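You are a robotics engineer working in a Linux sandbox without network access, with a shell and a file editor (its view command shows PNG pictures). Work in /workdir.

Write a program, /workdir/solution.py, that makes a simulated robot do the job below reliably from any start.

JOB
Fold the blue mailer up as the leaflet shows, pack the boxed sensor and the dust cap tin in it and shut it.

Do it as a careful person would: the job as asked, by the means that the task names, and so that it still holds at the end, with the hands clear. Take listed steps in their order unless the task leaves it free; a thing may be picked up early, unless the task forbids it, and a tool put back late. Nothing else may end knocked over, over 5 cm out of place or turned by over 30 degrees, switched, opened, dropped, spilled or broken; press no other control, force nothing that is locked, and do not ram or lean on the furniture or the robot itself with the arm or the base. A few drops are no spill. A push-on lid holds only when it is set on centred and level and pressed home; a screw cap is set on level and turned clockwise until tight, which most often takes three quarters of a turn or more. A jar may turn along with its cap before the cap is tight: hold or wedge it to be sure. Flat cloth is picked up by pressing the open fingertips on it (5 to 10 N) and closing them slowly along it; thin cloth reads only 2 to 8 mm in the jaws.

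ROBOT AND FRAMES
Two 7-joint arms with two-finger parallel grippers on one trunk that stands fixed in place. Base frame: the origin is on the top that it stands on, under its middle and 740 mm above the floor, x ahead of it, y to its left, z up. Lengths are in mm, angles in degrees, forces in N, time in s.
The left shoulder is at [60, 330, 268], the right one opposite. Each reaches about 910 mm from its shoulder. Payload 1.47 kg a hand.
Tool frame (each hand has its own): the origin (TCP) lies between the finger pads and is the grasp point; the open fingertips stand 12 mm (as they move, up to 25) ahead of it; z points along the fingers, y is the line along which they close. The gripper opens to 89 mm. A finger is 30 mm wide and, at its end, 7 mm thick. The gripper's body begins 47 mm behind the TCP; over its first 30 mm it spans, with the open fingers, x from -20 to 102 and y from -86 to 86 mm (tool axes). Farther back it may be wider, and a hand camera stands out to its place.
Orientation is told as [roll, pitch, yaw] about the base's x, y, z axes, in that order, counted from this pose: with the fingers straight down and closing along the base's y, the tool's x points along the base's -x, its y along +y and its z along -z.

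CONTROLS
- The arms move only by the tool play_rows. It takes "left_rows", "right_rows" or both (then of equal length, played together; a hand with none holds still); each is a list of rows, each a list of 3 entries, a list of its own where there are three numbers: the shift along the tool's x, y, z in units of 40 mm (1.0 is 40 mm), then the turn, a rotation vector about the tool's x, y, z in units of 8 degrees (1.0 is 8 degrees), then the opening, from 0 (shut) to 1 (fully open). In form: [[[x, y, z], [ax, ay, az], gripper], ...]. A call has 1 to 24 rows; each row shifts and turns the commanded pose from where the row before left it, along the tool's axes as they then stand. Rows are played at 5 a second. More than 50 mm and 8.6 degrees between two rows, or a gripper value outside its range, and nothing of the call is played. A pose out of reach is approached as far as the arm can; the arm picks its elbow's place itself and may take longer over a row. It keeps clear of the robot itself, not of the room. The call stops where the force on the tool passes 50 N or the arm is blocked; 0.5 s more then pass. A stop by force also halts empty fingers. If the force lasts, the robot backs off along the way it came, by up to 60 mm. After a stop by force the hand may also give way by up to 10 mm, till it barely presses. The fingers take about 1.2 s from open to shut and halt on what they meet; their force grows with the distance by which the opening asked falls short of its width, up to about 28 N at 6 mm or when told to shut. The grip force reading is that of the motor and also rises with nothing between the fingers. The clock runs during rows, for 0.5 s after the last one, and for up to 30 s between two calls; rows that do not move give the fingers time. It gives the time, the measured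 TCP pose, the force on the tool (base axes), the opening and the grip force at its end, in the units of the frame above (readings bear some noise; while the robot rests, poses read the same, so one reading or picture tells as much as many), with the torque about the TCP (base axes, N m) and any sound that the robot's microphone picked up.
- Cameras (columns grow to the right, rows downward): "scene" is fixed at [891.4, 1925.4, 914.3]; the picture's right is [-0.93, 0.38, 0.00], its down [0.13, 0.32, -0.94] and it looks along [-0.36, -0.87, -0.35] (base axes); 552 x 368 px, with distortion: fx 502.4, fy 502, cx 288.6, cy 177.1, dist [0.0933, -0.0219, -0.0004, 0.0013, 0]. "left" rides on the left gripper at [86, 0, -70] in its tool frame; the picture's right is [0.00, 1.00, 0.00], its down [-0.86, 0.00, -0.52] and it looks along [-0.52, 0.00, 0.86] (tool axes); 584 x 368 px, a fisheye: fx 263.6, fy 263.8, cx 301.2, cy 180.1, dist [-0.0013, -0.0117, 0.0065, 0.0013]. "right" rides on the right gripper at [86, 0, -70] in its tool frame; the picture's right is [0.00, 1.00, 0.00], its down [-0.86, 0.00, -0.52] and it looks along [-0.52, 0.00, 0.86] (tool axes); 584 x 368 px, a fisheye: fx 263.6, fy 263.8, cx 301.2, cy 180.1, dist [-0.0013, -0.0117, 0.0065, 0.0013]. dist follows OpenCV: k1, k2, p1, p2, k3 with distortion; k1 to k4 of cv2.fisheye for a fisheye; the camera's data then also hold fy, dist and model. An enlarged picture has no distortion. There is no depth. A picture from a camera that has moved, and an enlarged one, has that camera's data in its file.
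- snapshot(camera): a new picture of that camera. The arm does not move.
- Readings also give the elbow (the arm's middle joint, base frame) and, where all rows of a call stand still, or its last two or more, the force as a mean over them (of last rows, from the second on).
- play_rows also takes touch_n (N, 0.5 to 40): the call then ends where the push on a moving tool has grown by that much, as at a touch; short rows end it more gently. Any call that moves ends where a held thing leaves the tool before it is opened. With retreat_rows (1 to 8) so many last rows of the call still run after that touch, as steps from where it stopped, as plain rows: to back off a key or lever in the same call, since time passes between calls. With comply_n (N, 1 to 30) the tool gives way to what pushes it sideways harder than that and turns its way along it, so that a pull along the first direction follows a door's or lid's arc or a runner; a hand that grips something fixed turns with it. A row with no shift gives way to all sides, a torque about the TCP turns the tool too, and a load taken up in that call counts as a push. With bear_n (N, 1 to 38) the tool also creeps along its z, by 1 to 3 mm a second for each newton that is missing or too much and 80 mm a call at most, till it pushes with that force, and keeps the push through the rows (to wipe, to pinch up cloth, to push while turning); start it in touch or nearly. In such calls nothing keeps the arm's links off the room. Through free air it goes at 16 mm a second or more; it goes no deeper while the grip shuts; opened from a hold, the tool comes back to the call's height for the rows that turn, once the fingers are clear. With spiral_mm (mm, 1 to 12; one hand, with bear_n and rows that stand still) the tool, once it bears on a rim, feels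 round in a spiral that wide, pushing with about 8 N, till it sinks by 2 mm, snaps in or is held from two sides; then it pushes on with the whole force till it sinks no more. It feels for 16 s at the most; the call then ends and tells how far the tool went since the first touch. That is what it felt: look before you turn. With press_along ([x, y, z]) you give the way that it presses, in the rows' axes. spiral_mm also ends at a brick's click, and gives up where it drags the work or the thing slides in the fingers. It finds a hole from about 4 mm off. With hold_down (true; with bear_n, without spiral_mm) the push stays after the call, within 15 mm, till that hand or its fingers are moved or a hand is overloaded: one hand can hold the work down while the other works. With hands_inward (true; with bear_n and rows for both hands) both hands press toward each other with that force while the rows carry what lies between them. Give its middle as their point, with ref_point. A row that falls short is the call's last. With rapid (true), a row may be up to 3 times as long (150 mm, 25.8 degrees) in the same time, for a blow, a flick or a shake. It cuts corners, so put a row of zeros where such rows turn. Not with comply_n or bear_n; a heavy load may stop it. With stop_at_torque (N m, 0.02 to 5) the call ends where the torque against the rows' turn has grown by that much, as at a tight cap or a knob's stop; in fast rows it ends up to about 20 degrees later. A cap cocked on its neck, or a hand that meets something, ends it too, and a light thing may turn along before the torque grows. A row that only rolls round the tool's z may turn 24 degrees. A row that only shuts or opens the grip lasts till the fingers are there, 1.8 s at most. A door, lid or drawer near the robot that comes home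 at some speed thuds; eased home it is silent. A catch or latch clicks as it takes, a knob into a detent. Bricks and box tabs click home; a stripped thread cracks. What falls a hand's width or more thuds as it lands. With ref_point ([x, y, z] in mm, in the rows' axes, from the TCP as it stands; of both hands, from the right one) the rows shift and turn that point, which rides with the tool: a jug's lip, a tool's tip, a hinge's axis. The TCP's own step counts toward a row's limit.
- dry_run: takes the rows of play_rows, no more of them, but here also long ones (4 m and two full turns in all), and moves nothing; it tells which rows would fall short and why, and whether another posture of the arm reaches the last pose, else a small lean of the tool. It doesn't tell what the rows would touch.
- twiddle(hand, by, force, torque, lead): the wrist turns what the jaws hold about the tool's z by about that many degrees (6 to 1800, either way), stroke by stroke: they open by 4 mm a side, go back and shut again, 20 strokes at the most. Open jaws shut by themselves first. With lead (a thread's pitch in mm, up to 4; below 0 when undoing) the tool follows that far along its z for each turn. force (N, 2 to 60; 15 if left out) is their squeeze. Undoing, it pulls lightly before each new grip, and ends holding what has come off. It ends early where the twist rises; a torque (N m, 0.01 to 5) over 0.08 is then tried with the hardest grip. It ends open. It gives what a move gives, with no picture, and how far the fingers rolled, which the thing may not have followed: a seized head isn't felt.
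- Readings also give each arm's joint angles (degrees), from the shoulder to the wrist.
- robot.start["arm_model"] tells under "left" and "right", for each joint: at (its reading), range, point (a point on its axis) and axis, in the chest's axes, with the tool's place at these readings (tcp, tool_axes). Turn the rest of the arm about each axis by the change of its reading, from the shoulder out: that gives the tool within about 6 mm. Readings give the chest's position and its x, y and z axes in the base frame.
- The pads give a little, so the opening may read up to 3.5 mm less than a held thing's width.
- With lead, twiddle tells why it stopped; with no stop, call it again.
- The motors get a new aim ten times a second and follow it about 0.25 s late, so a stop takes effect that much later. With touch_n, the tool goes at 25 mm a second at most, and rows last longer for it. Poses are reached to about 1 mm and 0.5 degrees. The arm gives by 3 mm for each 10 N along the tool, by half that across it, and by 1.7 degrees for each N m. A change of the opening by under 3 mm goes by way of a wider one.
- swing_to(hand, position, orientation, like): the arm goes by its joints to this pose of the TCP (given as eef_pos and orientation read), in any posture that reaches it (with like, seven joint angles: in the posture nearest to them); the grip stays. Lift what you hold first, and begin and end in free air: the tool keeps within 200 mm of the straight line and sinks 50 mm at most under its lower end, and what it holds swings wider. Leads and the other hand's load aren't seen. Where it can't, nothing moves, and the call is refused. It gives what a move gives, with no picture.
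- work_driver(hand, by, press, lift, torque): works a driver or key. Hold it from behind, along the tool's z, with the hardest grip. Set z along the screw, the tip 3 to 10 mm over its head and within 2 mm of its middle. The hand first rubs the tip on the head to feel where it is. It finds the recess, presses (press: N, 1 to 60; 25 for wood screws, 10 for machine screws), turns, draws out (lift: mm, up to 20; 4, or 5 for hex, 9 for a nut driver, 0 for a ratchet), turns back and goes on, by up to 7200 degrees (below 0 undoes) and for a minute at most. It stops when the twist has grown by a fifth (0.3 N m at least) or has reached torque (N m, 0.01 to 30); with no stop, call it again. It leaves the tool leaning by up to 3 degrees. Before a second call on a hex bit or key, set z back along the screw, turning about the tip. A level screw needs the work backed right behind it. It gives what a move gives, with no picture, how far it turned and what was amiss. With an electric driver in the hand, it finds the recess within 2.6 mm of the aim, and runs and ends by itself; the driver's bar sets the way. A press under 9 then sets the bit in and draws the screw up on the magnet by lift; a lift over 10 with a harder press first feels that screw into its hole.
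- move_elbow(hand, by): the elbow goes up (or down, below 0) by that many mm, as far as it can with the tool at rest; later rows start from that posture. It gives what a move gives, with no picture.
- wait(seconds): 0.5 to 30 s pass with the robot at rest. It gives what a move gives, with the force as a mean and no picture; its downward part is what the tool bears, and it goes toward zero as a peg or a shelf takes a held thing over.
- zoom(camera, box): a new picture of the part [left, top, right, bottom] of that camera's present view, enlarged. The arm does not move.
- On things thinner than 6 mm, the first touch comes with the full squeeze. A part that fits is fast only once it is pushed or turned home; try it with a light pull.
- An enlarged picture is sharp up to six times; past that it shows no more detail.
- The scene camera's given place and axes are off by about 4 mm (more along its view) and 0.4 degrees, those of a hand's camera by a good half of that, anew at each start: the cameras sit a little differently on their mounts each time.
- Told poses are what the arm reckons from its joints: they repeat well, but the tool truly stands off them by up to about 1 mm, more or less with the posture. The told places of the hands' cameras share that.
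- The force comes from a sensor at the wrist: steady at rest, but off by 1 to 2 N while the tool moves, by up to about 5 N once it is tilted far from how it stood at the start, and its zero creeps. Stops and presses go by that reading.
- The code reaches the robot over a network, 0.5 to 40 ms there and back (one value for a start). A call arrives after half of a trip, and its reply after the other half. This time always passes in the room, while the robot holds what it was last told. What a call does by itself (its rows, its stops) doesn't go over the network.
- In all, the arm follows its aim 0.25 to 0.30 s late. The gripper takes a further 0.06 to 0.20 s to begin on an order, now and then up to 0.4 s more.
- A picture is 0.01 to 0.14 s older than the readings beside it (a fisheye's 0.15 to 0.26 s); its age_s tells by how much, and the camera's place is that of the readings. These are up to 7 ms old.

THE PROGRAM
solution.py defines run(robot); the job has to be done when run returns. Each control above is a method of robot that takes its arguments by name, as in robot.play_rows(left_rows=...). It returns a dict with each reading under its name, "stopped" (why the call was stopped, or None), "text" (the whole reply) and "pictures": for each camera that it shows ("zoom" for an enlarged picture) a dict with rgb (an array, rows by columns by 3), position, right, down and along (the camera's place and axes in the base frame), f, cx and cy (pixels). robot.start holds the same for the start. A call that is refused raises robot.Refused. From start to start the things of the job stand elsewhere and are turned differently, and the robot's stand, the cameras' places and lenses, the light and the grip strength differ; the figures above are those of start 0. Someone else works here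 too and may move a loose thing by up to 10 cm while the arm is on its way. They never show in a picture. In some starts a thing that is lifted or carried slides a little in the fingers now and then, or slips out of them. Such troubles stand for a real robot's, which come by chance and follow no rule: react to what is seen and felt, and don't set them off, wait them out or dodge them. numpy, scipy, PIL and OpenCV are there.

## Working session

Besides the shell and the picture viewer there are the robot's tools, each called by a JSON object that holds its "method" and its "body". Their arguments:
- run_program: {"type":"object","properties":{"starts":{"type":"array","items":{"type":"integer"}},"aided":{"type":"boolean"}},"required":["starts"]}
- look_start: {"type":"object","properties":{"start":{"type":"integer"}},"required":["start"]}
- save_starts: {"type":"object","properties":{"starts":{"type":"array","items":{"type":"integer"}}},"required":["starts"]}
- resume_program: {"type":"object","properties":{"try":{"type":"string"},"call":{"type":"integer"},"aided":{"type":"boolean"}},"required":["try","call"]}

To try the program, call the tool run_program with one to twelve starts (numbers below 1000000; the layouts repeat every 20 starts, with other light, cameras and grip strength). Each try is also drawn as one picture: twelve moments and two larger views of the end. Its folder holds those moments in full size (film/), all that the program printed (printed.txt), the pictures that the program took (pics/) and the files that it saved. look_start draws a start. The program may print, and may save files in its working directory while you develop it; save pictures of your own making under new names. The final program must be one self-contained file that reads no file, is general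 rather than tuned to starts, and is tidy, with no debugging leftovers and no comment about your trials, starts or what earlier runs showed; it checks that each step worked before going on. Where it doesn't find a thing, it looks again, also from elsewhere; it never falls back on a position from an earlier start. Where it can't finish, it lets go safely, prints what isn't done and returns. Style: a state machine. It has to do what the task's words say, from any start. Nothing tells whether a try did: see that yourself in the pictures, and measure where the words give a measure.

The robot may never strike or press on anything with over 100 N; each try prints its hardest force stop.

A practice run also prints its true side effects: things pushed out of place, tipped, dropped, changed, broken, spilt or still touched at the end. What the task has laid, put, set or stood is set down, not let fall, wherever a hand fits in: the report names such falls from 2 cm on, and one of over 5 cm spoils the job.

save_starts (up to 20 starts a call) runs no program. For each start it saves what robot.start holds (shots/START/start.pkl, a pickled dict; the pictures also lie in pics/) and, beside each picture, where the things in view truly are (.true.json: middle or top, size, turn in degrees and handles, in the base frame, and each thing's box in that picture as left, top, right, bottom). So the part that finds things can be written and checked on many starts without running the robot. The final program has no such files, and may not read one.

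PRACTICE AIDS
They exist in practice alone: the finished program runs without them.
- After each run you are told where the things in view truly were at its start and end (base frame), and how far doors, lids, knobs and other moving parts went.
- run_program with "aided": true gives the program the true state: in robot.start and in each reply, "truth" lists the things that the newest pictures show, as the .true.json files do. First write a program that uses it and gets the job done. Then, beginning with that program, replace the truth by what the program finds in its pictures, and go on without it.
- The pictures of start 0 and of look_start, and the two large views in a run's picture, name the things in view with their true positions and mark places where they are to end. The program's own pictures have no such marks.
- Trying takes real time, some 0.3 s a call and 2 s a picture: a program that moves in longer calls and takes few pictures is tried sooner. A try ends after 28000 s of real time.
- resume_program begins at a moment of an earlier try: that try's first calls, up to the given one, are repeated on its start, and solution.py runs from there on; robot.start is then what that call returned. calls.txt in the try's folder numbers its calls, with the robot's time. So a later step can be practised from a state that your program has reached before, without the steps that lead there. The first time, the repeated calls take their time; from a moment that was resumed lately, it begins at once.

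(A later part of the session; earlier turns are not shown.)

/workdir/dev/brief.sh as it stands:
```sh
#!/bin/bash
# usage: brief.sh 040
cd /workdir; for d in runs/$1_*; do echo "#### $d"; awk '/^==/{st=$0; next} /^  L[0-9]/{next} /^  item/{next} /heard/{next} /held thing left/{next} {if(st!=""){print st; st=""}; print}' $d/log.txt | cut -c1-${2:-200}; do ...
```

{"method": "run_program", "body": {"starts": [2,6,7,13,14,16,18,0], "aided": true}}

```text
start 2: the program ran to its end; ended at 751 s after 496 calls; force stops 2, the hardest at 50 N; side effects: none; picture: runs/054_start2/film.png
truly, at the start (base frame, mm): blue mailer middle [223.0, 203.0, 2.0], turned 41.0 degrees; boxed sensor middle [146.0, -41.0, 10.0], turned 140.0 degrees; blue mailer inside top [221.0, 206.0, 3.0], turned 41.0 degrees; dust cap tin middle [209.0, -164.0, 9.0], turned -14.0 degrees; blue mailer right inner wall middle [364.0, 326.0, 2.0], turned to 0.0 degrees (shut 90.0, open 0.0); blue mailer right wall top middle [339.0, 304.0, 2.0], turned to 0.0 degrees (shut 90.0, open 0.0); blue mailer right back ear middle [251.0, 337.0, 2.0], turned to 0.0 degrees (shut 90.0, open 0.0); blue mailer right outer wall middle [313.0, 282.0, 2.0], turned to -0.0 degrees (shut 90.0, open 0.0); blue mailer right lid wing middle [189.0, 394.0, 2.0], turned to 0.0 degrees (shut 90.0, open 0.0); blue mailer right front ear middle [360.0, 213.0, 2.0], turned to -0.0 degrees (shut 90.0, open 0.0); blue mailer front wall middle [279.0, 140.0, 2.0], turned to 0.0 degrees (shut 90.0, open 0.0); blue mailer back wall middle [168.0, 267.0, 2.0], turned to -0.0 degrees (shut 90.0, open 0.0); blue mailer lid middle [114.0, 329.0, 2.0], turned to -0.0 degrees (shut 90.0, open 0.0); blue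 mailer left front ear middle [196.0, 70.0, 2.0], turned to -0.0 degrees (shut 90.0, open 0.0); blue mailer tuck flap middle [62.0, 388.0, 2.0], turned to -0.0 degrees (shut 90.0, open 0.0)
truly, at the end (base frame, mm): blue mailer middle [228.0, 179.0, 2.0], turned -159.0 degrees; boxed sensor middle [298.0, -280.0, 10.0], turned -180.0 degrees; leaflet middle [-210.0, 145.0, 133.0], turned 78.0 degrees; blue mailer right inner wall middle [55.0, 111.0, 2.0], turned to 0.1 degrees (shut 90.0, open 0.0); blue mailer right wall top middle [86.0, 123.0, 2.0], turned to -0.1 degrees (shut 90.0, open 0.0); blue mailer right front ear middle [106.0, 194.0, 30.0], turned to -7.1 degrees (shut 90.0, open 0.0); blue mailer right outer wall middle [118.0, 136.0, 2.0], turned to 0.0 degrees (shut 90.0, open 0.0); blue mailer tuck flap middle [286.0, 32.0, 115.0], turned to 75.8 degrees (shut 90.0, open 0.0); blue mailer right back ear middle [158.0, 63.0, 6.0], turned to 1.2 degrees (shut 90.0, open 0.0); blue mailer right lid wing middle [189.0, 8.0, 53.0], turned to 0.8 degrees (shut 90.0, open 0.0); blue mailer lid middle [281.0, 44.0, 53.0], turned to 44.6 degrees (shut 90.0, open 0.0); blue mailer front wall middle [208.0, 231.0, 32.0], turned to 85.2 degrees (shut 90.0, open 0.0); blue mailer left lid wing middle [374.0, 81.0, 53.0], turned to 0.2 degrees (shut 90.0, open 0.0); blue mailer back wall middle [259.0, 101.0, 6.0], turned to 8.8 degrees (shut 90.0, open 0.0); blue mailer left back ear middle [359.0, 142.0, 7.0], turned to 1.4 degrees (shut 90.0, open 0.0); blue mailer left front ear middle [308.0, 274.0, 30.0], turned to -7.1 degrees (shut 90.0, open 0.0)
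truly, parts that move: blue mailer right inner wall turns from 90 (shut) to 0 (open) degrees: 0 at the start, 0 to 1.2 on the way, 0.1 at the end; blue mailer right wall top turns from 90 (shut) to 0 (open) degrees: 0 at the start, -0.5 to 1.5 on the way, -0.1 at the end; blue mailer right back ear turns from 90 (shut) to 0 (open) degrees: 0 at the start, 0 to 1.2 on the way, 1.2 at the end; blue mailer right outer wall turns from 90 (shut) to 0 (open) degrees: -0 at the start, -0.2 to 3.4 on the way, 0 at the end; blue mailer right lid wing turns from 90 (shut) to 0 (open) degrees: 0 at the start, 0 to 0.9 on the way, 0.8 at the end; blue mailer right front ear turns from 90 (shut) to 0 (open) degrees: -0 at the start, -18.7 to -0 on the way, -7.1 at the end; blue mailer front wall turns from 90 (shut) to 0 (open) degrees: 0 at the start, 0 to 144.7 on the way, 85.2 at the end; blue mailer back wall turns from 90 (shut) to 0 (open) degrees: -0 at the start, -0 to 69.3 on the way, 8.8 at the end

start 6: the program ran to its end; ended at 390 s after 258 calls; force stops 3, the hardest at 53 N; side effects: mailer right inner is still touched; picture: runs/054_start6/film.png
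truly, at the start (base frame, mm): blue mailer middle [211.0, 130.0, 2.0], turned 90.0 degrees; boxed sensor middle [317.0, -60.0, 10.0], turned 67.0 degrees; blue mailer inside top [207.0, 130.0, 3.0], turned 90.0 degrees; dust cap tin middle [302.0, -199.0, 9.0], turned 39.0 degrees; blue mailer right front ear middle [293.0, 239.0, 2.0], turned to -0.0 degrees (shut 90.0, open 0.0); blue mailer front wall middle [295.0, 131.0, 2.0], turned to 0.0 degrees (shut 90.0, open 0.0); blue mailer right wall top middle [210.0, 283.0, 2.0], turned to 0.0 degrees (shut 90.0, open 0.0); blue mailer right outer wall middle [211.0, 249.0, 2.0], turned to -0.0 degrees (shut 90.0, open 0.0); blue mailer right inner wall middle [210.0, 317.0, 2.0], turned to 0.0 degrees (shut 90.0, open 0.0); blue mailer left inner wall middle [212.0, -56.0, 2.0], turned to 0.0 degrees (shut 90.0, open 0.0); blue mailer left front ear middle [295.0, 23.0, 2.0], turned to -0.0 degrees (shut 90.0, open 0.0); blue mailer left wall top middle [212.0, -22.0, 2.0], turned to 0.0 degrees (shut 90.0, open 0.0); blue mailer left outer wall middle [212.0, 11.0, 2.0], turned to -0.0 degrees (shut 90.0, open 0.0); blue mailer right back ear middle [128.0, 238.0, 2.0], turned to 0.0 degrees (shut 90.0, open 0.0); blue mailer back wall middle [127.0, 130.0, 2.0], turned to -0.0 degrees (shut 90.0, open 0.0); blue mailer left back ear middle [129.0, 21.0, 2.0], turned to 0.0 degrees (shut 90.0, open 0.0)
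truly, at the end (base frame, mm): blue mailer middle [253.0, 69.0, 20.0], turned -173.0 degrees; boxed sensor middle [296.0, -279.0, 10.0], turned 0.0 degrees; blue mailer inside top [253.0, 65.0, 20.0], turned -173.0 degrees; dust cap tin middle [290.0, -372.0, 9.0], turned 38.0 degrees; blue mailer front wall middle [248.0, 111.0, 67.0], turned to 86.7 degrees (shut 90.0, open 0.0); blue mailer left front ear middle [355.0, 127.0, 67.0], turned to -7.8 degrees (shut 90.0, open 0.0); blue mailer right front ear middle [140.0, 104.0, 67.0], turned to -15.5 degrees (shut 90.0, open 0.0); blue mailer left outer wall middle [371.0, 84.0, 20.0], turned to 0.2 degrees (shut 90.0, open 0.0); blue mailer back wall middle [263.0, -11.0, 2.0], turned to 20.5 degrees (shut 90.0, open 0.0); blue mailer right outer wall middle [135.0, 54.0, 23.0], turned to 6.3 degrees (shut 90.0, open 0.0); blue mailer left wall top middle [405.0, 88.0, 20.0], turned to -0.4 degrees (shut 90.0, open 0.0); blue mailer left back ear middle [370.0, 4.0, 2.0], turned to 0.3 degrees (shut 90.0, open 0.0); blue mailer right wall top middle [102.0, 48.0, 26.0], turned to 0.1 degrees (shut 90.0, open 0.0); blue mailer right back ear middle [155.0, -23.0, 6.0], turned to 9.1 degrees (shut 90.0, open 0.0); blue mailer lid middle [272.0, -90.0, 20.0], turned to 19.5 degrees (shut 90.0, open 0.0); blue mailer left inner wall middle [438.0, 92.0, 20.0], turned to -0.3 degrees (shut 90.0, open 0.0)
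truly, parts that move: blue mailer right front ear turns from 90 (shut) to 0 (open) degrees: -0 at the start, -20.5 to -0 on the way, -15.5 at the end; blue mailer front wall turns from 90 (shut) to 0 (open) degrees: 0 at the start, 0 to 144.9 on the way, 86.7 at the end; blue mailer right wall top turns from 90 (shut) to 0 (open) degrees: 0 at the start, -0.8 to 4.1 on the way, 0.1 at the end; blue mailer right outer wall turns from 90 (shut) to 0 (open) degrees: -0 at the start, -0 to 8.1 on the way, 6.3 at the end; blue mailer right inner wall turns from 90 (shut) to 0 (open) degrees: 0 at the start, 0 to 1.7 on the way, 0.7 at the end; blue mailer left inner wall turns from 90 (shut) to 0 (open) degrees: 0 at the start, -0.3 to 0 on the way, -0.3 at the end; blue mailer left front ear turns from 90 (shut) to 0 (open) degrees: -0 at the start, -19.2 to -0 on the way, -7.8 at the end; blue mailer left wall top turns from 90 (shut) to 0 (open) degrees: 0 at the start, -0.4 to 0 on the way, -0.4 at the end

start 7: the program ran to its end; ended at 725 s after 443 calls; force stops 0; side effects: none; picture: runs/054_start7/film.png
truly, at the start (base frame, mm): blue mailer middle [326.0, 239.0, 2.0], turned 129.0 degrees; boxed sensor middle [319.0, -157.0, 10.0], turned 97.0 degrees; blue mailer inside top [322.0, 236.0, 3.0], turned 129.0 degrees; dust cap tin middle [347.0, 10.0, 9.0], turned -101.0 degrees; blue mailer right front ear middle [322.0, 375.0, 2.0], turned to -0.0 degrees (shut 90.0, open 0.0); blue mailer front wall middle [391.0, 291.0, 2.0], turned to 0.0 degrees (shut 90.0, open 0.0); blue mailer left inner wall middle [442.0, 94.0, 2.0], turned to 0.0 degrees (shut 90.0, open 0.0); blue mailer right outer wall middle [251.0, 332.0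, 2.0], turned to -0.0 degrees (shut 90.0, open 0.0); blue mailer right wall top middle [230.0, 358.0, 2.0], turned to 0.0 degrees (shut 90.0, open 0.0); blue mailer left front ear middle [458.0, 206.0, 2.0], turned to -0.0 degrees (shut 90.0, open 0.0); blue mailer left wall top middle [421.0, 120.0, 2.0], turned to -0.0 degrees (shut 90.0, open 0.0); blue mailer right inner wall middle [209.0, 384.0, 2.0], turned to 0.0 degrees (shut 90.0, open 0.0); blue mailer left back ear middle [329.0, 103.0, 2.0], turned to 0.0 degrees (shut 90.0, open 0.0); blue mailer left outer wall middle [400.0, 146.0, 2.0], turned to -0.0 degrees (shut 90.0, open 0.0); blue mailer left lid wing middle [258.0, 57.0, 2.0], turned to 0.0 degrees (shut 90.0, open 0.0); blue mailer right back ear middle [193.0, 272.0, 2.0], turned to 0.0 degrees (shut 90.0, open 0.0)
truly, at the end (base frame, mm): blue mailer right wall top middle [223.0, 154.0, 62.0], turned to 92.5 degrees (shut 90.0, open 0.0); blue mailer right front ear middle [250.0, 169.0, 31.0], turned to 89.5 degrees (shut 90.0, open 0.0)
truly, parts that move: blue mailer right front ear turns from 90 (shut) to 0 (open) degrees: -0 at the start, -19.8 to 163.1 on the way, 89.5 at the end; blue mailer front wall turns from 90 (shut) to 0 (open) degrees: 0 at the start, 0 to 145.1 on the way, 89.1 at the end; blue mailer left inner wall turns from 90 (shut) to 0 (open) degrees: 0 at the start, 0 to 108.4 on the way, 89.2 at the end; blue mailer right outer wall turns from 90 (shut) to 0 (open) degrees: -0 at the start, -0.2 to 90.5 on the way, 89.6 at the end; blue mailer right wall top turns from 90 (shut) to 0 (open) degrees: 0 at the start, -0.4 to 93.5 on the way, 92.5 at the end; blue mailer left front ear turns from 90 (shut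) to 0 (open) degrees: -0 at the start, -19.8 to 161.6 on the way, 89.5 at the end; blue mailer left wall top turns from 90 (shut) to 0 (open) degrees: -0 at the start, -0 to 92.4 on the way, 90.1 at the end; blue mailer right inner wall turns from 90 (shut) to 0 (open) degrees: 0 at the start, 0 to 109.7 on the way, 86.9 at the end

start 13: the program ran to its end; ended at 490 s after 269 calls; force stops 1, the hardest at 50 N; side effects: none; picture: runs/054_start13/film.png
truly, at the start (base frame, mm): blue mailer middle [205.0, 85.0, 2.0], turned 107.0 degrees; boxed sensor middle [188.0, -208.0, 10.0], turned 163.0 degrees; blue mailer inside top [202.0, 84.0, 3.0], turned 107.0 degrees; dust cap tin middle [101.0, -92.0, 11.0], turned -47.0 degrees; blue mailer front wall middle [285.0, 110.0, 2.0], turned to -0.0 degrees (shut 90.0, open 0.0); blue mailer right front ear middle [252.0, 213.0, 2.0], turned to -0.0 degrees (shut 90.0, open 0.0); blue mailer left inner wall middle [261.0, -93.0, 2.0], turned to 0.0 degrees (shut 90.0, open 0.0); blue mailer left front ear middle [317.0, 6.0, 2.0], turned to -0.0 degrees (shut 90.0, open 0.0); blue mailer left wall top middle [251.0, -61.0, 2.0], turned to 0.0 degrees (shut 90.0, open 0.0); blue mailer left outer wall middle [241.0, -29.0, 2.0], turned to 0.0 degrees (shut 90.0, open 0.0); blue mailer right outer wall middle [170.0, 198.0, 2.0], turned to -0.0 degrees (shut 90.0, open 0.0); blue mailer right wall top middle [160.0, 231.0, 2.0], turned to 0.0 degrees (shut 90.0, open 0.0); blue mailer left back ear middle [159.0, -43.0, 2.0], turned to 0.0 degrees (shut 90.0, open 0.0); blue mailer right inner wall middle [150.0, 263.0, 2.0], turned to 0.0 degrees (shut 90.0, open 0.0); blue mailer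 back wall middle [125.0, 60.0, 2.0], turned to -0.0 degrees (shut 90.0, open 0.0); blue mailer right back ear middle [94.0, 164.0, 2.0], turned to 0.0 degrees (shut 90.0, open 0.0)
truly, at the end (base frame, mm): blue mailer middle [208.0, 204.0, 2.0], turned -153.0 degrees; boxed sensor middle [298.0, -280.0, 10.0], turned -180.0 degrees; blue mailer inside top [210.0, 201.0, 3.0], turned -153.0 degrees; dust cap tin middle [288.0, -371.0, 9.0], turned -46.0 degrees; blue mailer right inner wall middle [43.0, 119.0, 2.0], turned to 0.6 degrees (shut 90.0, open 0.0); leaflet middle [-231.0, 154.0, 133.0], turned 108.0 degrees; blue mailer right wall top middle [73.0, 134.0, 2.0], turned to -0.7 degrees (shut 90.0, open 0.0); blue mailer right front ear middle [85.0, 207.0, 30.0], turned to -7.1 degrees (shut 90.0, open 0.0); blue mailer right outer wall middle [103.0, 150.0, 2.0], turned to 0.1 degrees (shut 90.0, open 0.0); blue mailer right back ear middle [150.0, 82.0, 7.0], turned to 1.3 degrees (shut 90.0, open 0.0); blue mailer right lid wing middle [188.0, 28.0, 51.0], turned to 0.8 degrees (shut 90.0, open 0.0); blue mailer tuck flap middle [285.0, 56.0, 114.0], turned to 68.7 degrees (shut 90.0, open 0.0); blue mailer front wall middle [182.0, 254.0, 32.0], turned to 84.6 degrees (shut 90.0, open 0.0); blue mailer lid middle [276.0, 74.0, 51.0], turned to 41.0 degrees (shut 90.0, open 0.0); blue mailer back wall middle [247.0, 130.0, 6.0], turned to 8.9 degrees (shut 90.0, open 0.0); blue mailer left lid wing middle [364.0, 119.0, 51.0], turned to 0.1 degrees (shut 90.0, open 0.0)
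truly, parts that move: blue mailer front wall turns from 90 (shut) to 0 (open) degrees: -0 at the start, -0 to 144.7 on the way, 84.6 at the end; blue mailer right front ear turns from 90 (shut) to 0 (open) degrees: -0 at the start, -18.7 to -0 on the way, -7.1 at the end; blue mailer left inner wall turns from 90 (shut) to 0 (open) degrees: 0 at the start, -0.2 to 0 on the way, -0.2 at the end; blue mailer left front ear turns from 90 (shut) to 0 (open) degrees: -0 at the start, -18.7 to -0 on the way, -7.1 at the end; blue mailer left wall top turns from 90 (shut) to 0 (open) degrees: 0 at the start, -0.3 to 0 on the way, -0.3 at the end; blue mailer left outer wall turns from 90 (shut) to 0 (open) degrees: 0 at the start, -0.4 to 1 on the way, 0.3 at the end; blue mailer right outer wall turns from 90 (shut) to 0 (open) degrees: -0 at the start, -0.6 to 3.2 on the way, 0.1 at the end; blue mailer right wall top turns from 90 (shut) to 0 (open) degrees: 0 at the start, -0.9 to 1.3 on the way, -0.7 at the end

start 14: the program ran to its end; ended at 261 s after 203 calls; force stops 1, the hardest at 50 N; side effects: none; picture: runs/054_start14/film.png
truly, at the start (base frame, mm): blue mailer middle [147.0, 163.0, 2.0], turned 59.0 degrees; boxed sensor middle [189.0, -192.0, 10.0], turned 147.0 degrees; blue mailer inside top [144.0, 165.0, 3.0], turned 59.0 degrees; dust cap tin middle [99.0, 9.0, 12.0], turned 115.0 degrees; blue mailer front wall middle [219.0, 121.0, 2.0], turned to 0.0 degrees (shut 90.0, open 0.0); blue mailer right front ear middle [274.0, 214.0, 2.0], turned to -0.0 degrees (shut 90.0, open 0.0); blue mailer right inner wall middle [243.0, 323.0, 2.0], turned to 0.0 degrees (shut 90.0, open 0.0); blue mailer left front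 ear middle [163.0, 28.0, 2.0], turned to -0.0 degrees (shut 90.0, open 0.0); blue mailer right wall top middle [226.0, 295.0, 2.0], turned to 0.0 degrees (shut 90.0, open 0.0); blue mailer right outer wall middle [208.0, 266.0, 2.0], turned to -0.0 degrees (shut 90.0, open 0.0); blue mailer right back ear middle [132.0, 299.0, 2.0], turned to 0.0 degrees (shut 90.0, open 0.0); blue mailer left outer wall middle [86.0, 61.0, 2.0], turned to -0.0 degrees (shut 90.0, open 0.0); blue mailer left wall top middle [69.0, 32.0, 2.0], turned to 0.0 degrees (shut 90.0, open 0.0); blue mailer left inner wall middle [52.0, 4.0, 2.0], turned to 0.0 degrees (shut 90.0, open 0.0)
truly, at the end (base frame, mm): blue mailer middle [156.0, 158.0, 2.0], turned 60.0 degrees; boxed sensor middle [297.0, -280.0, 10.0], turned 180.0 degrees; blue mailer inside top [153.0, 160.0, 3.0], turned 60.0 degrees; dust cap tin middle [289.0, -372.0, 9.0], turned 116.0 degrees; blue mailer left lid wing middle [-38.0, 156.0, 2.0], turned to 0.0 degrees (shut 90.0, open 0.0); blue mailer left back ear middle [30.0, 106.0, 2.0], turned to 0.4 degrees (shut 90.0, open 0.0); leaflet middle [-232.0, 185.0, 133.0], turned 81.0 degrees; blue mailer lid middle [12.0, 242.0, 2.0], turned to -0.0 degrees (shut 90.0, open 0.0); blue mailer front wall middle [228.0, 116.0, 2.0], turned to 1.0 degrees (shut 90.0, open 0.0); blue mailer left front ear middle [173.0, 23.0, 2.0], turned to 0.2 degrees (shut 90.0, open 0.0); blue mailer left wall top middle [79.0, 26.0, 2.0], turned to -0.0 degrees (shut 90.0, open 0.0); blue mailer left outer wall middle [96.0, 55.0, 2.0], turned to 0.3 degrees (shut 90.0, open 0.0); blue mailer back wall middle [83.0, 201.0, 2.0], turned to 0.0 degrees (shut 90.0, open 0.0); blue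 mailer left inner wall middle [62.0, -3.0, 2.0], turned to -0.0 degrees (shut 90.0, open 0.0); blue mailer tuck flap middle [-56.0, 282.0, 2.0], turned to 0.0 degrees (shut 90.0, open 0.0); blue mailer right front ear middle [282.0, 210.0, 2.0], turned to 0.0 degrees (shut 90.0, open 0.0)
truly, parts that move: blue mailer front wall turns from 90 (shut) to 0 (open) degrees: 0 at the start, 0 to 2 on the way, 1 at the end; blue mailer right front ear turns from 90 (shut) to 0 (open) degrees: -0 at the start, -0 to -0 on the way, 0 at the end; blue mailer right inner wall turns from 90 (shut) to 0 (open) degrees: 0 at the start, 0 to 0 on the way, 0 at the end; blue mailer left front ear turns from 90 (shut) to 0 (open) degrees: -0 at the start, -0 to 0.2 on the way, 0.2 at the end; blue mailer right wall top turns from 90 (shut) to 0 (open) degrees: 0 at the start, 0 to 0 on the way, 0 at the end; blue mailer right outer wall turns from 90 (shut) to 0 (open) degrees: -0 at the start, -0 to 0.3 on the way, 0.2 at the end; blue mailer right back ear turns from 90 (shut) to 0 (open) degrees: 0 at the start, 0 to 0 on the way, 0 at the end; blue mailer left outer wall turns from 90 (shut) to 0 (open) degrees: -0 at the start, -0 to 0.6 on the way, 0.3 at the end

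start 16: the program ran to its end; ended at 321 s after 200 calls; force stops 1, the hardest at 60 N; side effects: none; picture: runs/054_start16/film.png
truly, at the start (base frame, mm): blue mailer middle [284.0, 242.0, 2.0], turned 88.0 degrees; boxed sensor middle [309.0, -129.0, 10.0], turned 92.0 degrees; blue mailer inside top [280.0, 242.0, 3.0], turned 88.0 degrees; dust cap tin middle [371.0, -35.0, 9.0], turned 134.0 degrees; blue mailer right front ear middle [370.0, 347.0, 2.0], turned to -0.0 degrees (shut 90.0, open 0.0); blue mailer right wall top middle [289.0, 394.0, 2.0], turned to 0.0 degrees (shut 90.0, open 0.0); blue mailer right inner wall middle [291.0, 428.0, 2.0], turned to 0.0 degrees (shut 90.0, open 0.0); blue mailer right outer wall middle [288.0, 361.0, 2.0], turned to -0.0 degrees (shut 90.0, open 0.0); blue mailer front wall middle [368.0, 239.0, 2.0], turned to 0.0 degrees (shut 90.0, open 0.0); blue mailer left inner wall middle [278.0, 56.0, 2.0], turned to 0.0 degrees (shut 90.0, open 0.0); blue mailer right back ear middle [205.0, 353.0, 2.0], turned to 0.0 degrees (shut 90.0, open 0.0); blue mailer left wall top middle [279.0, 89.0, 2.0], turned to 0.0 degrees (shut 90.0, open 0.0); blue mailer left front ear middle [363.0, 130.0, 2.0], turned to -0.0 degrees (shut 90.0, open 0.0); blue mailer left outer wall middle [280.0, 123.0, 2.0], turned to -0.0 degrees (shut 90.0, open 0.0); blue mailer back wall middle [200.0, 244.0, 2.0], turned to -0.0 degrees (shut 90.0, open 0.0); blue mailer left back ear middle [198.0, 136.0, 2.0], turned to 0.0 degrees (shut 90.0, open 0.0)
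truly, at the end (base frame, mm): blue mailer middle [229.0, 135.0, 17.0], turned 177.0 degrees; boxed sensor middle [296.0, -280.0, 10.0], turned 0.0 degrees; blue mailer inside top [229.0, 130.0, 17.0], turned 177.0 degrees; dust cap tin middle [290.0, -372.0, 9.0], turned 135.0 degrees; blue mailer left front ear middle [340.0, 176.0, 61.0], turned to -7.4 degrees (shut 90.0, open 0.0); blue mailer front wall middle [232.0, 180.0, 61.0], turned to 86.0 degrees (shut 90.0, open 0.0); blue mailer left outer wall middle [348.0, 127.0, 17.0], turned to 0.4 degrees (shut 90.0, open 0.0); blue mailer left wall top middle [382.0, 125.0, 17.0], turned to 0.8 degrees (shut 90.0, open 0.0); blue mailer left back ear middle [333.0, 48.0, 2.0], turned to 0.2 degrees (shut 90.0, open 0.0); blue mailer left lid wing middle [319.0, -33.0, 17.0], turned to -1.4 degrees (shut 90.0, open 0.0); blue mailer left inner wall middle [415.0, 123.0, 18.0], turned to 0.8 degrees (shut 90.0, open 0.0); blue mailer back wall middle [224.0, 53.0, 2.0], turned to 16.2 degrees (shut 90.0, open 0.0); blue mailer lid middle [220.0, -27.0, 17.0], turned to 17.3 degrees (shut 90.0, open 0.0); blue mailer right front ear middle [125.0, 192.0, 61.0], turned to -13.8 degrees (shut 90.0, open 0.0); blue mailer tuck flap middle [215.0, -102.0, 39.0], turned to -4.3 degrees (shut 90.0, open 0.0); blue mailer right outer wall middle [111.0, 141.0, 19.0], turned to 5.7 degrees (shut 90.0, open 0.0)
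truly, parts that move: blue mailer right front ear turns from 90 (shut) to 0 (open) degrees: -0 at the start, -18.9 to -0 on the way, -13.8 at the end; blue mailer right wall top turns from 90 (shut) to 0 (open) degrees: 0 at the start, -0.7 to 4.8 on the way, -0.6 at the end; blue mailer right inner wall turns from 90 (shut) to 0 (open) degrees: 0 at the start, 0 to 1.5 on the way, 0.5 at the end; blue mailer right outer wall turns from 90 (shut) to 0 (open) degrees: -0 at the start, -0 to 7.9 on the way, 5.7 at the end; blue mailer front wall turns from 90 (shut) to 0 (open) degrees: 0 at the start, 0 to 144.8 on the way, 86 at the end; blue mailer left inner wall turns from 90 (shut) to 0 (open) degrees: 0 at the start, 0 to 0.8 on the way, 0.8 at the end; blue mailer right back ear turns from 90 (shut) to 0 (open) degrees: 0 at the start, -10.4 to 9.8 on the way, 9.8 at the end; blue mailer left wall top turns from 90 (shut) to 0 (open) degrees: 0 at the start, -0.1 to 0.8 on the way, 0.8 at the end

start 18: the program ran to its end; ended at 485 s after 265 calls; force stops 1, the hardest at 50 N; side effects: none; picture: runs/054_start18/film.png
truly, at the start (base frame, mm): blue mailer middle [216.0, 234.0, 2.0], turned 89.0 degrees; boxed sensor middle [260.0, -192.0, 10.0], turned 95.0 degrees; blue mailer inside top [212.0, 235.0, 3.0], turned 89.0 degrees; dust cap tin middle [285.0, -87.0, 9.0], turned -70.0 degrees; blue mailer front wall middle [300.0, 233.0, 2.0], turned to 0.0 degrees (shut 90.0, open 0.0); blue mailer right front ear middle [301.0, 341.0, 2.0], turned to -0.0 degrees (shut 90.0, open 0.0); blue mailer right outer wall middle [219.0, 353.0, 2.0], turned to -0.0 degrees (shut 90.0, open 0.0); blue mailer left front ear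 middle [297.0, 124.0, 2.0], turned to -0.0 degrees (shut 90.0, open 0.0); blue mailer right wall top middle [220.0, 387.0, 2.0], turned to 0.0 degrees (shut 90.0, open 0.0); blue mailer right inner wall middle [220.0, 421.0, 2.0], turned to 0.0 degrees (shut 90.0, open 0.0); blue mailer left outer wall middle [214.0, 115.0, 2.0], turned to -0.0 degrees (shut 90.0, open 0.0); blue mailer back wall middle [132.0, 236.0, 2.0], turned to -0.0 degrees (shut 90.0, open 0.0); blue mailer right back ear middle [136.0, 345.0, 2.0], turned to 0.0 degrees (shut 90.0, open 0.0); blue mailer left wall top middle [213.0, 82.0, 2.0], turned to 0.0 degrees (shut 90.0, open 0.0); blue mailer left inner wall middle [212.0, 48.0, 2.0], turned to 0.0 degrees (shut 90.0, open 0.0); blue mailer left back ear middle [131.0, 128.0, 2.0], turned to 0.0 degrees (shut 90.0, open 0.0)
truly, at the end (base frame, mm): blue mailer middle [272.0, 114.0, 5.0], turned -179.0 degrees; boxed sensor middle [296.0, -279.0, 10.0], turned 0.0 degrees; blue mailer inside top [272.0, 110.0, 6.0], turned -179.0 degrees; dust cap tin middle [291.0, -372.0, 9.0], turned -70.0 degrees; blue mailer front wall middle [271.0, 174.0, 38.0], turned to 74.4 degrees (shut 90.0, open 0.0); blue mailer left front ear middle [380.0, 177.0, 36.0], turned to -3.6 degrees (shut 90.0, open 0.0); blue mailer right front ear middle [163.0, 173.0, 36.0], turned to -3.6 degrees (shut 90.0, open 0.0); blue mailer left outer wall middle [391.0, 116.0, 5.0], turned to 0.0 degrees (shut 90.0, open 0.0); blue mailer right outer wall middle [153.0, 112.0, 5.0], turned to 0.1 degrees (shut 90.0, open 0.0); blue mailer left wall top middle [425.0, 117.0, 5.0], turned to -0.2 degrees (shut 90.0, open 0.0); blue mailer back wall middle [274.0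, 30.0, 2.0], turned to 3.6 degrees (shut 90.0, open 0.0); blue mailer right wall top middle [119.0, 112.0, 5.0], turned to -0.0 degrees (shut 90.0, open 0.0); blue mailer left back ear middle [382.0, 34.0, 2.0], turned to 0.2 degrees (shut 90.0, open 0.0); blue mailer left inner wall middle [458.0, 117.0, 5.0], turned to -0.1 degrees (shut 90.0, open 0.0); blue mailer left lid wing middle [374.0, -51.0, 2.0], turned to 0.2 degrees (shut 90.0, open 0.0); blue mailer right back ear middle [165.0, 30.0, 2.0], turned to 0.1 degrees (shut 90.0, open 0.0)
truly, parts that move: blue mailer front wall turns from 90 (shut) to 0 (open) degrees: 0 at the start, 0 to 144.1 on the way, 74.4 at the end; blue mailer right front ear turns from 90 (shut) to 0 (open) degrees: -0 at the start, -17.1 to -0 on the way, -3.6 at the end; blue mailer right outer wall turns from 90 (shut) to 0 (open) degrees: -0 at the start, -0.1 to 1 on the way, 0.1 at the end; blue mailer left front ear turns from 90 (shut) to 0 (open) degrees: -0 at the start, -17.1 to -0 on the way, -3.6 at the end; blue mailer right wall top turns from 90 (shut) to 0 (open) degrees: 0 at the start, -0.3 to 0.2 on the way, -0 at the end; blue mailer right inner wall turns from 90 (shut) to 0 (open) degrees: 0 at the start, 0 to 0.3 on the way, 0.3 at the end; blue mailer left outer wall turns from 90 (shut) to 0 (open) degrees: -0 at the start, -0.1 to 0.9 on the way, 0 at the end; blue mailer back wall turns from 90 (shut) to 0 (open) degrees: -0 at the start, -1.9 to 18.1 on the way, 3.6 at the end

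start 0: the program ran to its end; ended at 465 s after 248 calls; force stops 2, the hardest at 50 N; side effects: mailer lid is still touched; mailer flap is still touched; mailer does not stay where it was left; picture: runs/054_start0/film.png
truly, at the start (base frame, mm): blue mailer middle [199.0, 81.0, 2.0], turned 126.0 degrees; boxed sensor middle [225.0, -218.0, 10.0], turned -41.0 degrees; blue mailer inside top [196.0, 79.0, 3.0], turned 126.0 degrees; dust cap tin middle [240.0, -320.0, 9.0], turned -59.0 degrees; blue mailer left front ear middle [330.0, 42.0, 2.0], turned to -0.0 degrees (shut 90.0, open 0.0); blue mailer left wall top middle [289.0, -42.0, 2.0], turned to 0.0 degrees (shut 90.0, open 0.0); blue mailer left outer wall middle [269.0, -15.0, 2.0], turned to -0.0 degrees (shut 90.0, open 0.0); blue mailer left inner wall middle [309.0, -69.0, 2.0], turned to 0.0 degrees (shut 90.0, open 0.0); blue mailer front wall middle [267.0, 131.0, 2.0], turned to 0.0 degrees (shut 90.0, open 0.0); blue mailer left back ear middle [196.0, -55.0, 2.0], turned to 0.0 degrees (shut 90.0, open 0.0); blue mailer back wall middle [131.0, 32.0, 2.0], turned to -0.0 degrees (shut 90.0, open 0.0); blue mailer right front ear middle [202.0, 218.0, 2.0], turned to -0.0 degrees (shut 90.0, open 0.0); blue mailer right outer wall middle [129.0, 178.0, 2.0], turned to -0.0 degrees (shut 90.0, open 0.0); blue mailer left lid wing middle [123.0, -97.0, 2.0], turned to 0.0 degrees (shut 90.0, open 0.0); blue mailer right wall top middle [110.0, 205.0, 2.0], turned to 0.0 degrees (shut 90.0, open 0.0); blue mailer lid middle [65.0, -16.0, 2.0], turned to -0.0 degrees (shut 90.0, open 0.0)
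truly, at the end (base frame, mm): blue mailer middle [304.0, -107.0, 106.0], turned -179.0 degrees; boxed sensor middle [298.0, -280.0, 10.0], turned 0.0 degrees; blue mailer tuck flap middle [308.0, -231.0, 243.0], turned to 117.1 degrees (shut 90.0, open 0.0); blue mailer back wall middle [306.0, -185.0, 134.0], turned to 19.4 degrees (shut 90.0, open 0.0); blue mailer lid middle [308.0, -234.0, 197.0], turned to 31.0 degrees (shut 90.0, open 0.0); blue mailer right lid wing middle [208.0, -236.0, 198.0], turned to 0.7 degrees (shut 90.0, open 0.0); blue mailer left lid wing middle [407.0, -233.0, 195.0], turned to -1.0 degrees (shut 90.0, open 0.0); blue mailer front wall middle [303.0, -43.0, 122.0], turned to 79.9 degrees (shut 90.0, open 0.0); blue mailer right back ear middle [197.0, -186.0, 135.0], turned to 1.0 degrees (shut 90.0, open 0.0); blue mailer left back ear middle [414.0, -181.0, 132.0], turned to -0.1 degrees (shut 90.0, open 0.0); blue mailer right outer wall middle [185.0, -109.0, 108.0], turned to -0.0 degrees (shut 90.0, open 0.0); blue mailer left outer wall middle [423.0, -104.0, 104.0], turned to -0.6 degrees (shut 90.0, open 0.0); blue mailer left front ear middle [411.0, -38.0, 119.0], turned to -7.3 degrees (shut 90.0, open 0.0); blue mailer right front ear middle [194.0, -43.0, 122.0], turned to -7.4 degrees (shut 90.0, open 0.0); blue mailer right wall top middle [151.0, -110.0, 108.0], turned to 0.0 degrees (shut 90.0, open 0.0); blue mailer left wall top middle [457.0, -104.0, 103.0], turned to -0.5 degrees (shut 90.0, open 0.0)
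truly, parts that move: blue mailer left front ear turns from 90 (shut) to 0 (open) degrees: -0 at the start, -19 to 0.1 on the way, -7.3 at the end; blue mailer left wall top turns from 90 (shut) to 0 (open) degrees: 0 at the start, -0.5 to 0 on the way, -0.5 at the end; blue mailer left outer wall turns from 90 (shut) to 0 (open) degrees: -0 at the start, -0.6 to 1.9 on the way, -0.6 at the end; blue mailer left inner wall turns from 90 (shut) to 0 (open) degrees: 0 at the start, -0.4 to 0 on the way, -0.4 at the end; blue mailer front wall turns from 90 (shut) to 0 (open) degrees: 0 at the start, 0 to 144.8 on the way, 79.9 at the end; blue mailer left back ear turns from 90 (shut) to 0 (open) degrees: 0 at the start, -0.8 to 0.4 on the way, -0.1 at the end; blue mailer back wall turns from 90 (shut) to 0 (open) degrees: -0 at the start, -0 to 98 on the way, 19.4 at the end; blue mailer right front ear turns from 90 (shut) to 0 (open) degrees: -0 at the start, -19 to -0 on the way, -7.4 at the end
```

```bash
cd /workdir; sh dev/brief.sh 054 170 | grep -v "^   <"
```

```text
#### runs/054_start0
== raise the back wall call106 t156.5 real343
    STOP 211.4 stopped in row 8 (left hand): the force on the tool passed its limit a raise_back
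Could not raise the back wall: the right hand was stopped: stopped in row 8 (left hand): the force on the tool passed its limit at 50 N (the readings are from after the s
== raise the back wall call136 t216.6 real485
Could not raise the back wall: the back wall does not stay up.
== raise the back wall call196 t351.9 real692
    STOP 454.6 stopped in row 2 (left hand): the force on the tool passed its limit a raise_back
Could not raise the back wall: the right hand was stopped: stopped in row 2 (left hand): the force on the tool passed its limit at 50 N (the readings are from after the s
Not done: raise the back wall, fold the left ears, lock the left wall, fold the right ears, lock the right wall, pack the sensor, pack the tin, fold the right wing, fold 
end t 465.0 real 884
#### runs/054_start13
== raise the back wall call108 t163.7 real359
Could not raise the back wall: the back wall does not stay up.
== raise the back wall call149 t261.1 real569
Could not raise the back wall: the back wall does not stay up.
== raise the back wall call212 t398.1 real777
    STOP 480.3 stopped in row 13 (left hand): the force on the tool passed its limit  raise_back
Could not raise the back wall: the right hand was stopped: stopped in row 13 (left hand): the force on the tool passed its limit at 50 N (the readings are from after the 
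Not done: raise the back wall, fold the left ears, lock the left wall, fold the right ears, lock the right wall, pack the sensor, pack the tin, fold the right wing, fold 
end t 490.4 real 947
#### runs/054_start14
== raise the front wall call53 t77.4 real129
    refused swing_to it found no way there; nothing moved right [ 38. 150. 139.] [112.  18.  -4. 114. -39.  69.  40.]
    REACH 118.0 raise_front/go/travel/travel ['right hand out of reach, approached as far as the arm can: row 20 (row 20: the arm would meet the other arm; short by 12.0 
    refused swing_to it found no way there; nothing moved right [ 38. 150. 139.] [112.  18.  -4. 114. -39.  69.  40.]
    REACH 118.7 raise_front/go/travel/travel ['right hand out of reach, approached as far as the arm can: row 1 (row 1: the arm would meet the other arm; short by 46.0 mm
Could not raise the front wall: the right hand did not get to its work.
== raise the front wall call89 t118.7 real222
    refused swing_to it found no way there; nothing moved right [ 48. 141. 139.] [112.  16.  -4. 117. -41.  67.  40.]
    REACH 177.6 raise_front/go/travel/travel ['right hand out of reach, approached as far as the arm can: row 23 (row 23: the arm would meet the other arm; short by 36.0 
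    refused swing_to it found no way there; nothing moved right [ 48. 141. 139.] [112.  16.  -4. 117. -41.  67.  40.]
    REACH 178.4 raise_front/go/travel/travel ['right hand out of reach, approached as far as the arm can: row 1 (row 1: the arm would meet the other arm; short by 35.0 mm
Could not raise the front wall: the right hand did not get to its work.
== raise the front wall call137 t178.4 real366
    STOP 250.0 stopped in row 3 (right hand): the force on the tool passed its limit  raise_front/lift_front_edge
Could not raise the front wall: the left hand was stopped: stopped in row 3 (right hand): the force on the tool passed its limit at 50 N (the readings are from after the 
Not done: raise the front wall, set the front wall, raise the back wall, fold the left ears, lock the left wall, fold the right ears, lock the right wall, pack the sensor
end t 261.4 real 525
#### runs/054_start16
== raise the back wall call112 t170.9 real368
    STOP 226.6 stopped in row 12 (right hand): the force on the tool passed its limit raise_back
Could not raise the back wall: the right hand was stopped: stopped in row 12 (right hand): the force on the tool passed its limit at 60 N (the readings are from after the
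== raise the back wall call142 t231.8 real506
Could not raise the back wall: the mailer is not seen as it should be.
== raise the back wall call174 t287.7 real580
Could not raise the back wall: the mailer is not seen as it should be.
Not done: raise the back wall, fold the left ears, lock the left wall, fold the right ears, lock the right wall, pack the sensor, pack the tin, fold the right wing, fold 
end t 320.9 real 627
#### runs/054_start18
== raise the front wall call52 t79.5 real125
    refused swing_to it found no way there; nothing moved right [152. 135. 147.] [ 29.  -4.  43. 143. -95.   3.  13.]
== raise the back wall call107 t166.0 real362
Could not raise the back wall: the back wall does not stay up.
== raise the back wall call156 t277.5 real560
Could not raise the back wall: the back wall does not stay up.
== raise the back wall call230 t436.8 real786
    STOP 474.7 stopped in row 8 (left hand): the force on the tool passed its limit a raise_back/start_back
Could not raise the back wall: the right hand was stopped: stopped in row 8 (left hand): the force on the tool passed its limit at 50 N (the readings are from after the s
Not done: raise the back wall, fold the left ears, lock the left wall, fold the right ears, lock the right wall, pack the sensor, pack the tin, fold the right wing, fold 
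end t 485.0 real 870
#### runs/054_start2
== raise the front wall call53 t79.2 real131
    STOP 222.0 stopped in row 3 (right hand): the force on the tool passed its limit  raise_front/lift_front_edge
Could not raise the front wall: the left hand was stopped: stopped in row 3 (right hand): the force on the tool passed its limit at 50 N (the readings are from after the 
== raise the back wall call299 t379.5 real759
Could not raise the back wall: the back wall does not stay up.
== raise the back wall call341 t476.0 real928
Could not raise the back wall: the back wall does not stay up.
== raise the back wall call430 t649.2 real1306
    STOP 741.0 stopped in row 13 (left hand): the force on the tool passed its limit  raise_back
Could not raise the back wall: the right hand was stopped: stopped in row 13 (left hand): the force on the tool passed its limit at 50 N (the readings are from after the 
Not done: raise the back wall, fold the left ears, lock the left wall, fold the right ears, lock the right wall, pack the sensor, pack the tin, fold the right wing, fold 
end t 751.1 real 1549
#### runs/054_start6
== raise the front wall call66 t92.2 real159
    STOP 114.2 stopped in row 3 (right hand): the force on the tool passed its limit  raise_front/lift_front_edge
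Could not raise the front wall: the left hand was stopped: stopped in row 3 (right hand): the force on the tool passed its limit at 50 N (the readings are from after the 
== raise the back wall call163 t231.3 real520
    STOP 283.6 stopped in row 12 (right hand): the force on the tool passed its limit raise_back
Could not raise the back wall: the right hand was stopped: stopped in row 12 (right hand): the force on the tool passed its limit at 50 N (the readings are from after the
== raise the back wall call191 t288.6 real633
    l t335.1 F[ 2. -6. 36.] gap18.2 raise_back/start_back
    STOP 336.4 stopped in row 4 (left hand): the force on the tool passed its limit a raise_back/start_back/bear
Could not raise the back wall: the left hand was stopped: stopped in row 4 (left hand): the force on the tool passed its limit at 53 N (the readings are from after the st
== raise the back wall call229 t342.7 real728
Could not raise the back wall: the mailer is not seen as it should be.
Not done: raise the back wall, fold the left ears, lock the left wall, fold the right ears, lock the right wall, pack the sensor, pack the tin, fold the right wing, fold 
end t 390.1 real 803
#### runs/054_start7
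== lock the left wall call199 t331.9 real688
== lock the right wall call262 t431.9 real890
== shut the lid call421 t670.9 real1536
The mailer is folded, packed and shut.
end t 724.5 real 1649
```

```bash
cd /workdir; for s in 13 18 2 7 16 0; do echo "## $s"; awk '/== set the front/{p=1} p&&/== raise the back/{n++} n==2{exit} /fold the left ears/{exit} p' runs/054_start$s/log.txt | cut -c1-170; done; ls runs/054_start13/pics | head -40 | tr '\n' ' '; ls runs/047_start2; ls -la /workdir/dev
```

```text
## 13
== set the front wall call87 t123.0 real244
  L7 t124 [204.  81. 107.] err[-0.7 -0.4  0.3] ag0.88 o107319 d0.3 
  L8 t134 [203.  83. 107.] err[1.  0.2 0.1] ag0.97 o42622 d0.4 
  L9 t148 [276. 109. 185.] err[ 0.1 -0.2 -0.1] ag0.88 o79137 d0.3 f91/89
== raise the back wall call108 t163.7 real359
  L10 t242 [264. 145. 193.] err[-0.7  3.9 -1.2] ag0.42 o59386 d0.9 f87/86 b43/17 l-7/17 t0/42 fe+-6/-7 be+-8/1 fe--7 be--8
  L11 t242 [264. 148. 194.] err[-1.4  1.5 -0.4] ag0.50 o59322 d0.4 
  L12 t242 [263. 146. 193.] err[-0.5  3.6 -1.1] ag0.41 o59477 d0.9 
  L13 t261 [263. 150. 194.] err[-1.6 -0.2 -0.4] ag0.78 o42540 d0.5 b31/17 fe--8/-7
Could not raise the back wall: the back wall does not stay up.
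## 18
== set the front wall call85 t123.8 real244
  L7 t125 [216. 237.  88.] err[ 0.3 -1.   0.4] ag0.88 o95385 d0.3 
  L8 t135 [213. 237.  88.] err[0.3 1.8 0.3] ag0.95 o37367 d0.5 
  L9 t150 [275. 109. 185.] err[0.2 0.  0. ] ag0.82 o72272 d0.5 f90/89
== raise the back wall call107 t166.0 real362
    STOP 173.5 stopped in row 6 (left hand): the held thing left the tool; the comman raise_back/start_back/move_hold
  L10 t248 [281.  87. 188.] err[-1.  -1.2 -0.1] ag0.32 o31209 d0.6 f87/58 b106 l8/-0 fe+-7/-3 be+-8/0 fe--5 be--8/0
  L11 t248 [281.  87. 188.] err[-1.1 -1.1 -0.1] ag0.31 o31130 d0.6 
  L12 t248 [281.  87. 188.] err[-1.4 -1.2 -0.1] ag0.46 o33333 d0.6 f61/58
  L13 t267 [279.  88. 188.] err[ 0.3 -2.  -0.2] ag0.46 o27438 d0.5 b85/0 l3 fe--5/-3
  L14 t267 [279.  88. 188.] err[ 0.3 -1.9 -0.1] ag0.46 o27451 d0.5 
  L15 t267 [279.  88. 188.] err[ 0.3 -1.9 -0.1] ag0.46 o27454 d0.5 
  L16 t278 [279.  87. 188.] err[ 0.4 -1.4 -0.1] ag0.49 o28371 d0.4 b70/0 be+-16/0
  L17 t278 [279.  87. 188.] err[ 0.4 -1.4 -0.1] ag0.59 o30138 d0.4 b59/0 l-2/-0
Could not raise the back wall: the back wall does not stay up.
## 2
== set the front wall call277 t334.8 real680
  L32 t336 [235. 182.  44.] err[ 1.1 -0.6 -0.9] ag0.94 o96658 d0.2 
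  L33 t346 [237. 181.  44.] err[ 1.8 -3.1 -0.8] ag0.87 o34635 d0.6 
  L34 t363 [278. 109. 184.] err[-2.2  1.3 -0.8] ag0.93 o80685 d0.4 f91/90
== raise the back wall call299 t379.5 real759
  L35 t457 [269. 132. 189.] err[-2.1  8.9 -2.8] ag0.36 o56348 d0.8 f86/86 b36/8 l-6/28 t0/35 fe+-5/-7 be+-8/1 fe--8 be--10
  L36 t457 [267. 136. 191.] err[-0.8  4.4 -1.3] ag0.50 o56731 d0.8 f81/86 b29/8
  L37 t457 [266. 138. 191.] err[-0.7  2.2 -0.6] ag0.52 o56388 d0.4 fe+-10/-7
  L38 t476 [269. 139. 192.] err[-3.9  1.3 -0.4] ag0.81 o41223 d0.5 f89/86 l-14/28 fe--8/-7
Could not raise the back wall: the back wall does not stay up.
## 7
== set the front wall call86 t126.1 real247
  L7 t127 [326. 241. 129.] err[ 0.8  0.7 -0.4] ag0.93 o123566 d0.3 
  L8 t138 [328. 241. 129.] err[-1.  -0.9 -0.4] ag0.97 o39467 d0.5 
  L9 t149 [276. 107. 184.] err[-3.2  2.4 -0.7] ag0.85 o78983 d0.5 f91/89
== raise the back wall call107 t165.5 real356
  L10 t246 [272. 109. 184.] err[-0.9  1.7 -0.2] ag0.93 o69270 d0.3 f85/86 b89/87 fe+-6/-8 be+-11/-12 fe--7 be--14/-12
## 16
== set the front wall call90 t128.4 real249
  L7 t130 [282. 246.  88.] err[ 0.6 -0.6 -0.1] ag0.94 o112700 d0.2 
  L8 t140 [280. 244.  88.] err[-1.2  0.6 -0.4] ag0.96 o38354 d0.5 
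  L9 t155 [274. 107. 184.] err[-1.2  2.4 -0.7] ag0.85 o78141 d0.5 f91/89
== raise the back wall call112 t170.9 real368
    STOP 226.6 stopped in row 12 (right hand): the force on the tool passed its limit raise_back
Could not raise the back wall: the right hand was stopped: stopped in row 12 (right hand): the force on the tool passed its limit at 60 N (the readings are from after the
## 0
== set the front wall call85 t116.7 real242
  L7 t118 [199.  83. 126.] err[ 0.2 -1.8 -0. ] ag0.89 o112604 d0.3 
  L8 t129 [198.  82. 126.] err[ 0.5  0.1 -0.1] ag0.97 o41908 d0.5 
  L9 t140 [275. 109. 184.] err[-0.8  1.  -0. ] ag0.91 o79451 d0.4 f91/89
== raise the back wall call106 t156.5 real343
    STOP 211.4 stopped in row 8 (left hand): the force on the tool passed its limit a raise_back
Could not raise the back wall: the right hand was stopped: stopped in row 8 (left hand): the force on the tool passed its limit at 50 N (the readings are from after the s
000_left.json 000_left.png 000_right.json 000_right.png 000_scene.json 000_scene.png 009_left.json 009_left.png 010_right.json 010_right.png 015_right.json 015_right.png 019_right.json 019_right.png 024_left.json 024_left.png 028_left.json 028_left.png 033_right.json 033_right.png 047_right.json 047_right.png 051_right.json 051_right.png 065_right.json 065_right.png 067_left.json 067_left.png 068_right.json 068_right.png 075_left.json 075_left.png 076_right.json 076_right.png 084_left.json 084_left.png 085_right.json 085_right.png 097_left.json 097_left.png calls.txt
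film
film.png
log.txt
look1.pkl
look2.pkl
look3.pkl
look4.pkl
look5.pkl
look6.pkl
look7.pkl
look8.pkl
pics
printed.txt
solution.py
state137.pkl
state191.pkl
state241.pkl
total 228
drwxr-xr-x 2 agent agent  4096 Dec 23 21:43 .
drwxr-xr-x 9 agent agent  4096 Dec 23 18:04 ..
-rw-r--r-- 1 agent agent   257 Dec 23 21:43 brief.sh
-rw-r--r-- 1 agent agent   808 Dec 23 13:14 cam.py
-rw-r--r-- 1 agent agent 12343 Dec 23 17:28 core.py
-rw-r--r-- 1 agent agent   974 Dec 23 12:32 e1.py
-rw-r--r-- 1 agent agent   479 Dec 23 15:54 e10.py
-rw-r--r-- 1 agent agent  1462 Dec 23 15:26 e11.py
-rw-r--r-- 1 agent agent   146 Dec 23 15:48 e12.py
-rw-r--r-- 1 agent agent  1216 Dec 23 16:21 e13.py
-rw-r--r-- 1 agent agent   344 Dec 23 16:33 e14.py
-rw-r--r-- 1 agent agent   762 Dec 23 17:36 e15.py
-rw-r--r-- 1 agent agent   418 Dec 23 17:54 e16.py
-rw-r--r-- 1 agent agent   737 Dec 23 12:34 e2.py
-rw-r--r-- 1 agent agent  1629 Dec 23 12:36 e3.py
-rw-r--r-- 1 agent agent  1483 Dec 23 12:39 e4.py
-rw-r--r-- 1 agent agent   981 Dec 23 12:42 e5.py
-rw-r--r-- 1 agent agent  1624 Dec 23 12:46 e6.py
-rw-r--r-- 1 agent agent  2246 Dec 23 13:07 e7.py
-rw-r--r-- 1 agent agent  3259 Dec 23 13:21 e8.py
-rw-r--r-- 1 agent agent  1249 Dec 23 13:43 e9.py
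-rw-r--r-- 1 agent agent  3136 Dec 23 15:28 fake.py
-rw-r--r-- 1 agent agent  5258 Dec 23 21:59 fake2.py
-rw-r--r-- 1 agent agent   591 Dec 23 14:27 g1.py
-rw-r--r-- 1 agent agent  1713 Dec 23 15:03 g2.py
-rw-r--r-- 1 agent agent  1189 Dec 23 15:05 g3.py
-rw-r--r-- 1 agent agent  7794 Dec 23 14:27 geo.py
-rw-r--r-- 1 agent agent  1411 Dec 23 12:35 gripview.py
-rw-r--r-- 1 agent agent  2905 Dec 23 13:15 kin0.py
-rw-r--r-- 1 agent agent   455 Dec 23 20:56 ld.py
-rw-r--r-- 1 agent agent  4198 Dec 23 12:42 lib0.py
-rwxr-xr-x 1 agent agent   108 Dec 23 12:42 log.sh
-rw-r--r-- 1 agent agent   124 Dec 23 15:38 mk.sh
-rw-r--r-- 1 agent agent  3451 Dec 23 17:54 ops.py
-rw-r--r-- 1 agent agent   813 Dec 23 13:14 ortho_all.py
-rw-r--r-- 1 agent agent   892 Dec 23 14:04 outline.py
-rw-r--r-- 1 agent agent   589 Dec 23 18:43 ov.py
-rw-r--r-- 1 agent agent  1255 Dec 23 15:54 s1.py
-rw-r--r-- 1 agent agent  1120 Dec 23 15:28 s2.py
-rw-r--r-- 1 agent agent  1059 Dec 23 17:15 s3.py
-rw-r--r-- 1 agent agent   486 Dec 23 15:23 scan.py
-rw-r--r-- 1 agent agent  1905 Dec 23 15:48 st_back.py
-rw-r--r-- 1 agent agent   644 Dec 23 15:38 st_items.py
-rw-r--r-- 1 agent agent  2476 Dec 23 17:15 st_lid.py
-rw-r--r-- 1 agent agent  1204 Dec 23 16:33 st_side.py
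-rw-r--r-- 1 agent agent  3799 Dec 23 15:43 steps.py
-rw-r--r-- 1 agent agent   458 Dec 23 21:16 sub.py
-rw-r--r-- 1 agent agent  7739 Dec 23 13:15 t.py
-rw-r--r-- 1 agent agent   725 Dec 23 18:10 vt.py
-rw-r--r-- 1 agent agent   691 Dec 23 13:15 ws.py
```

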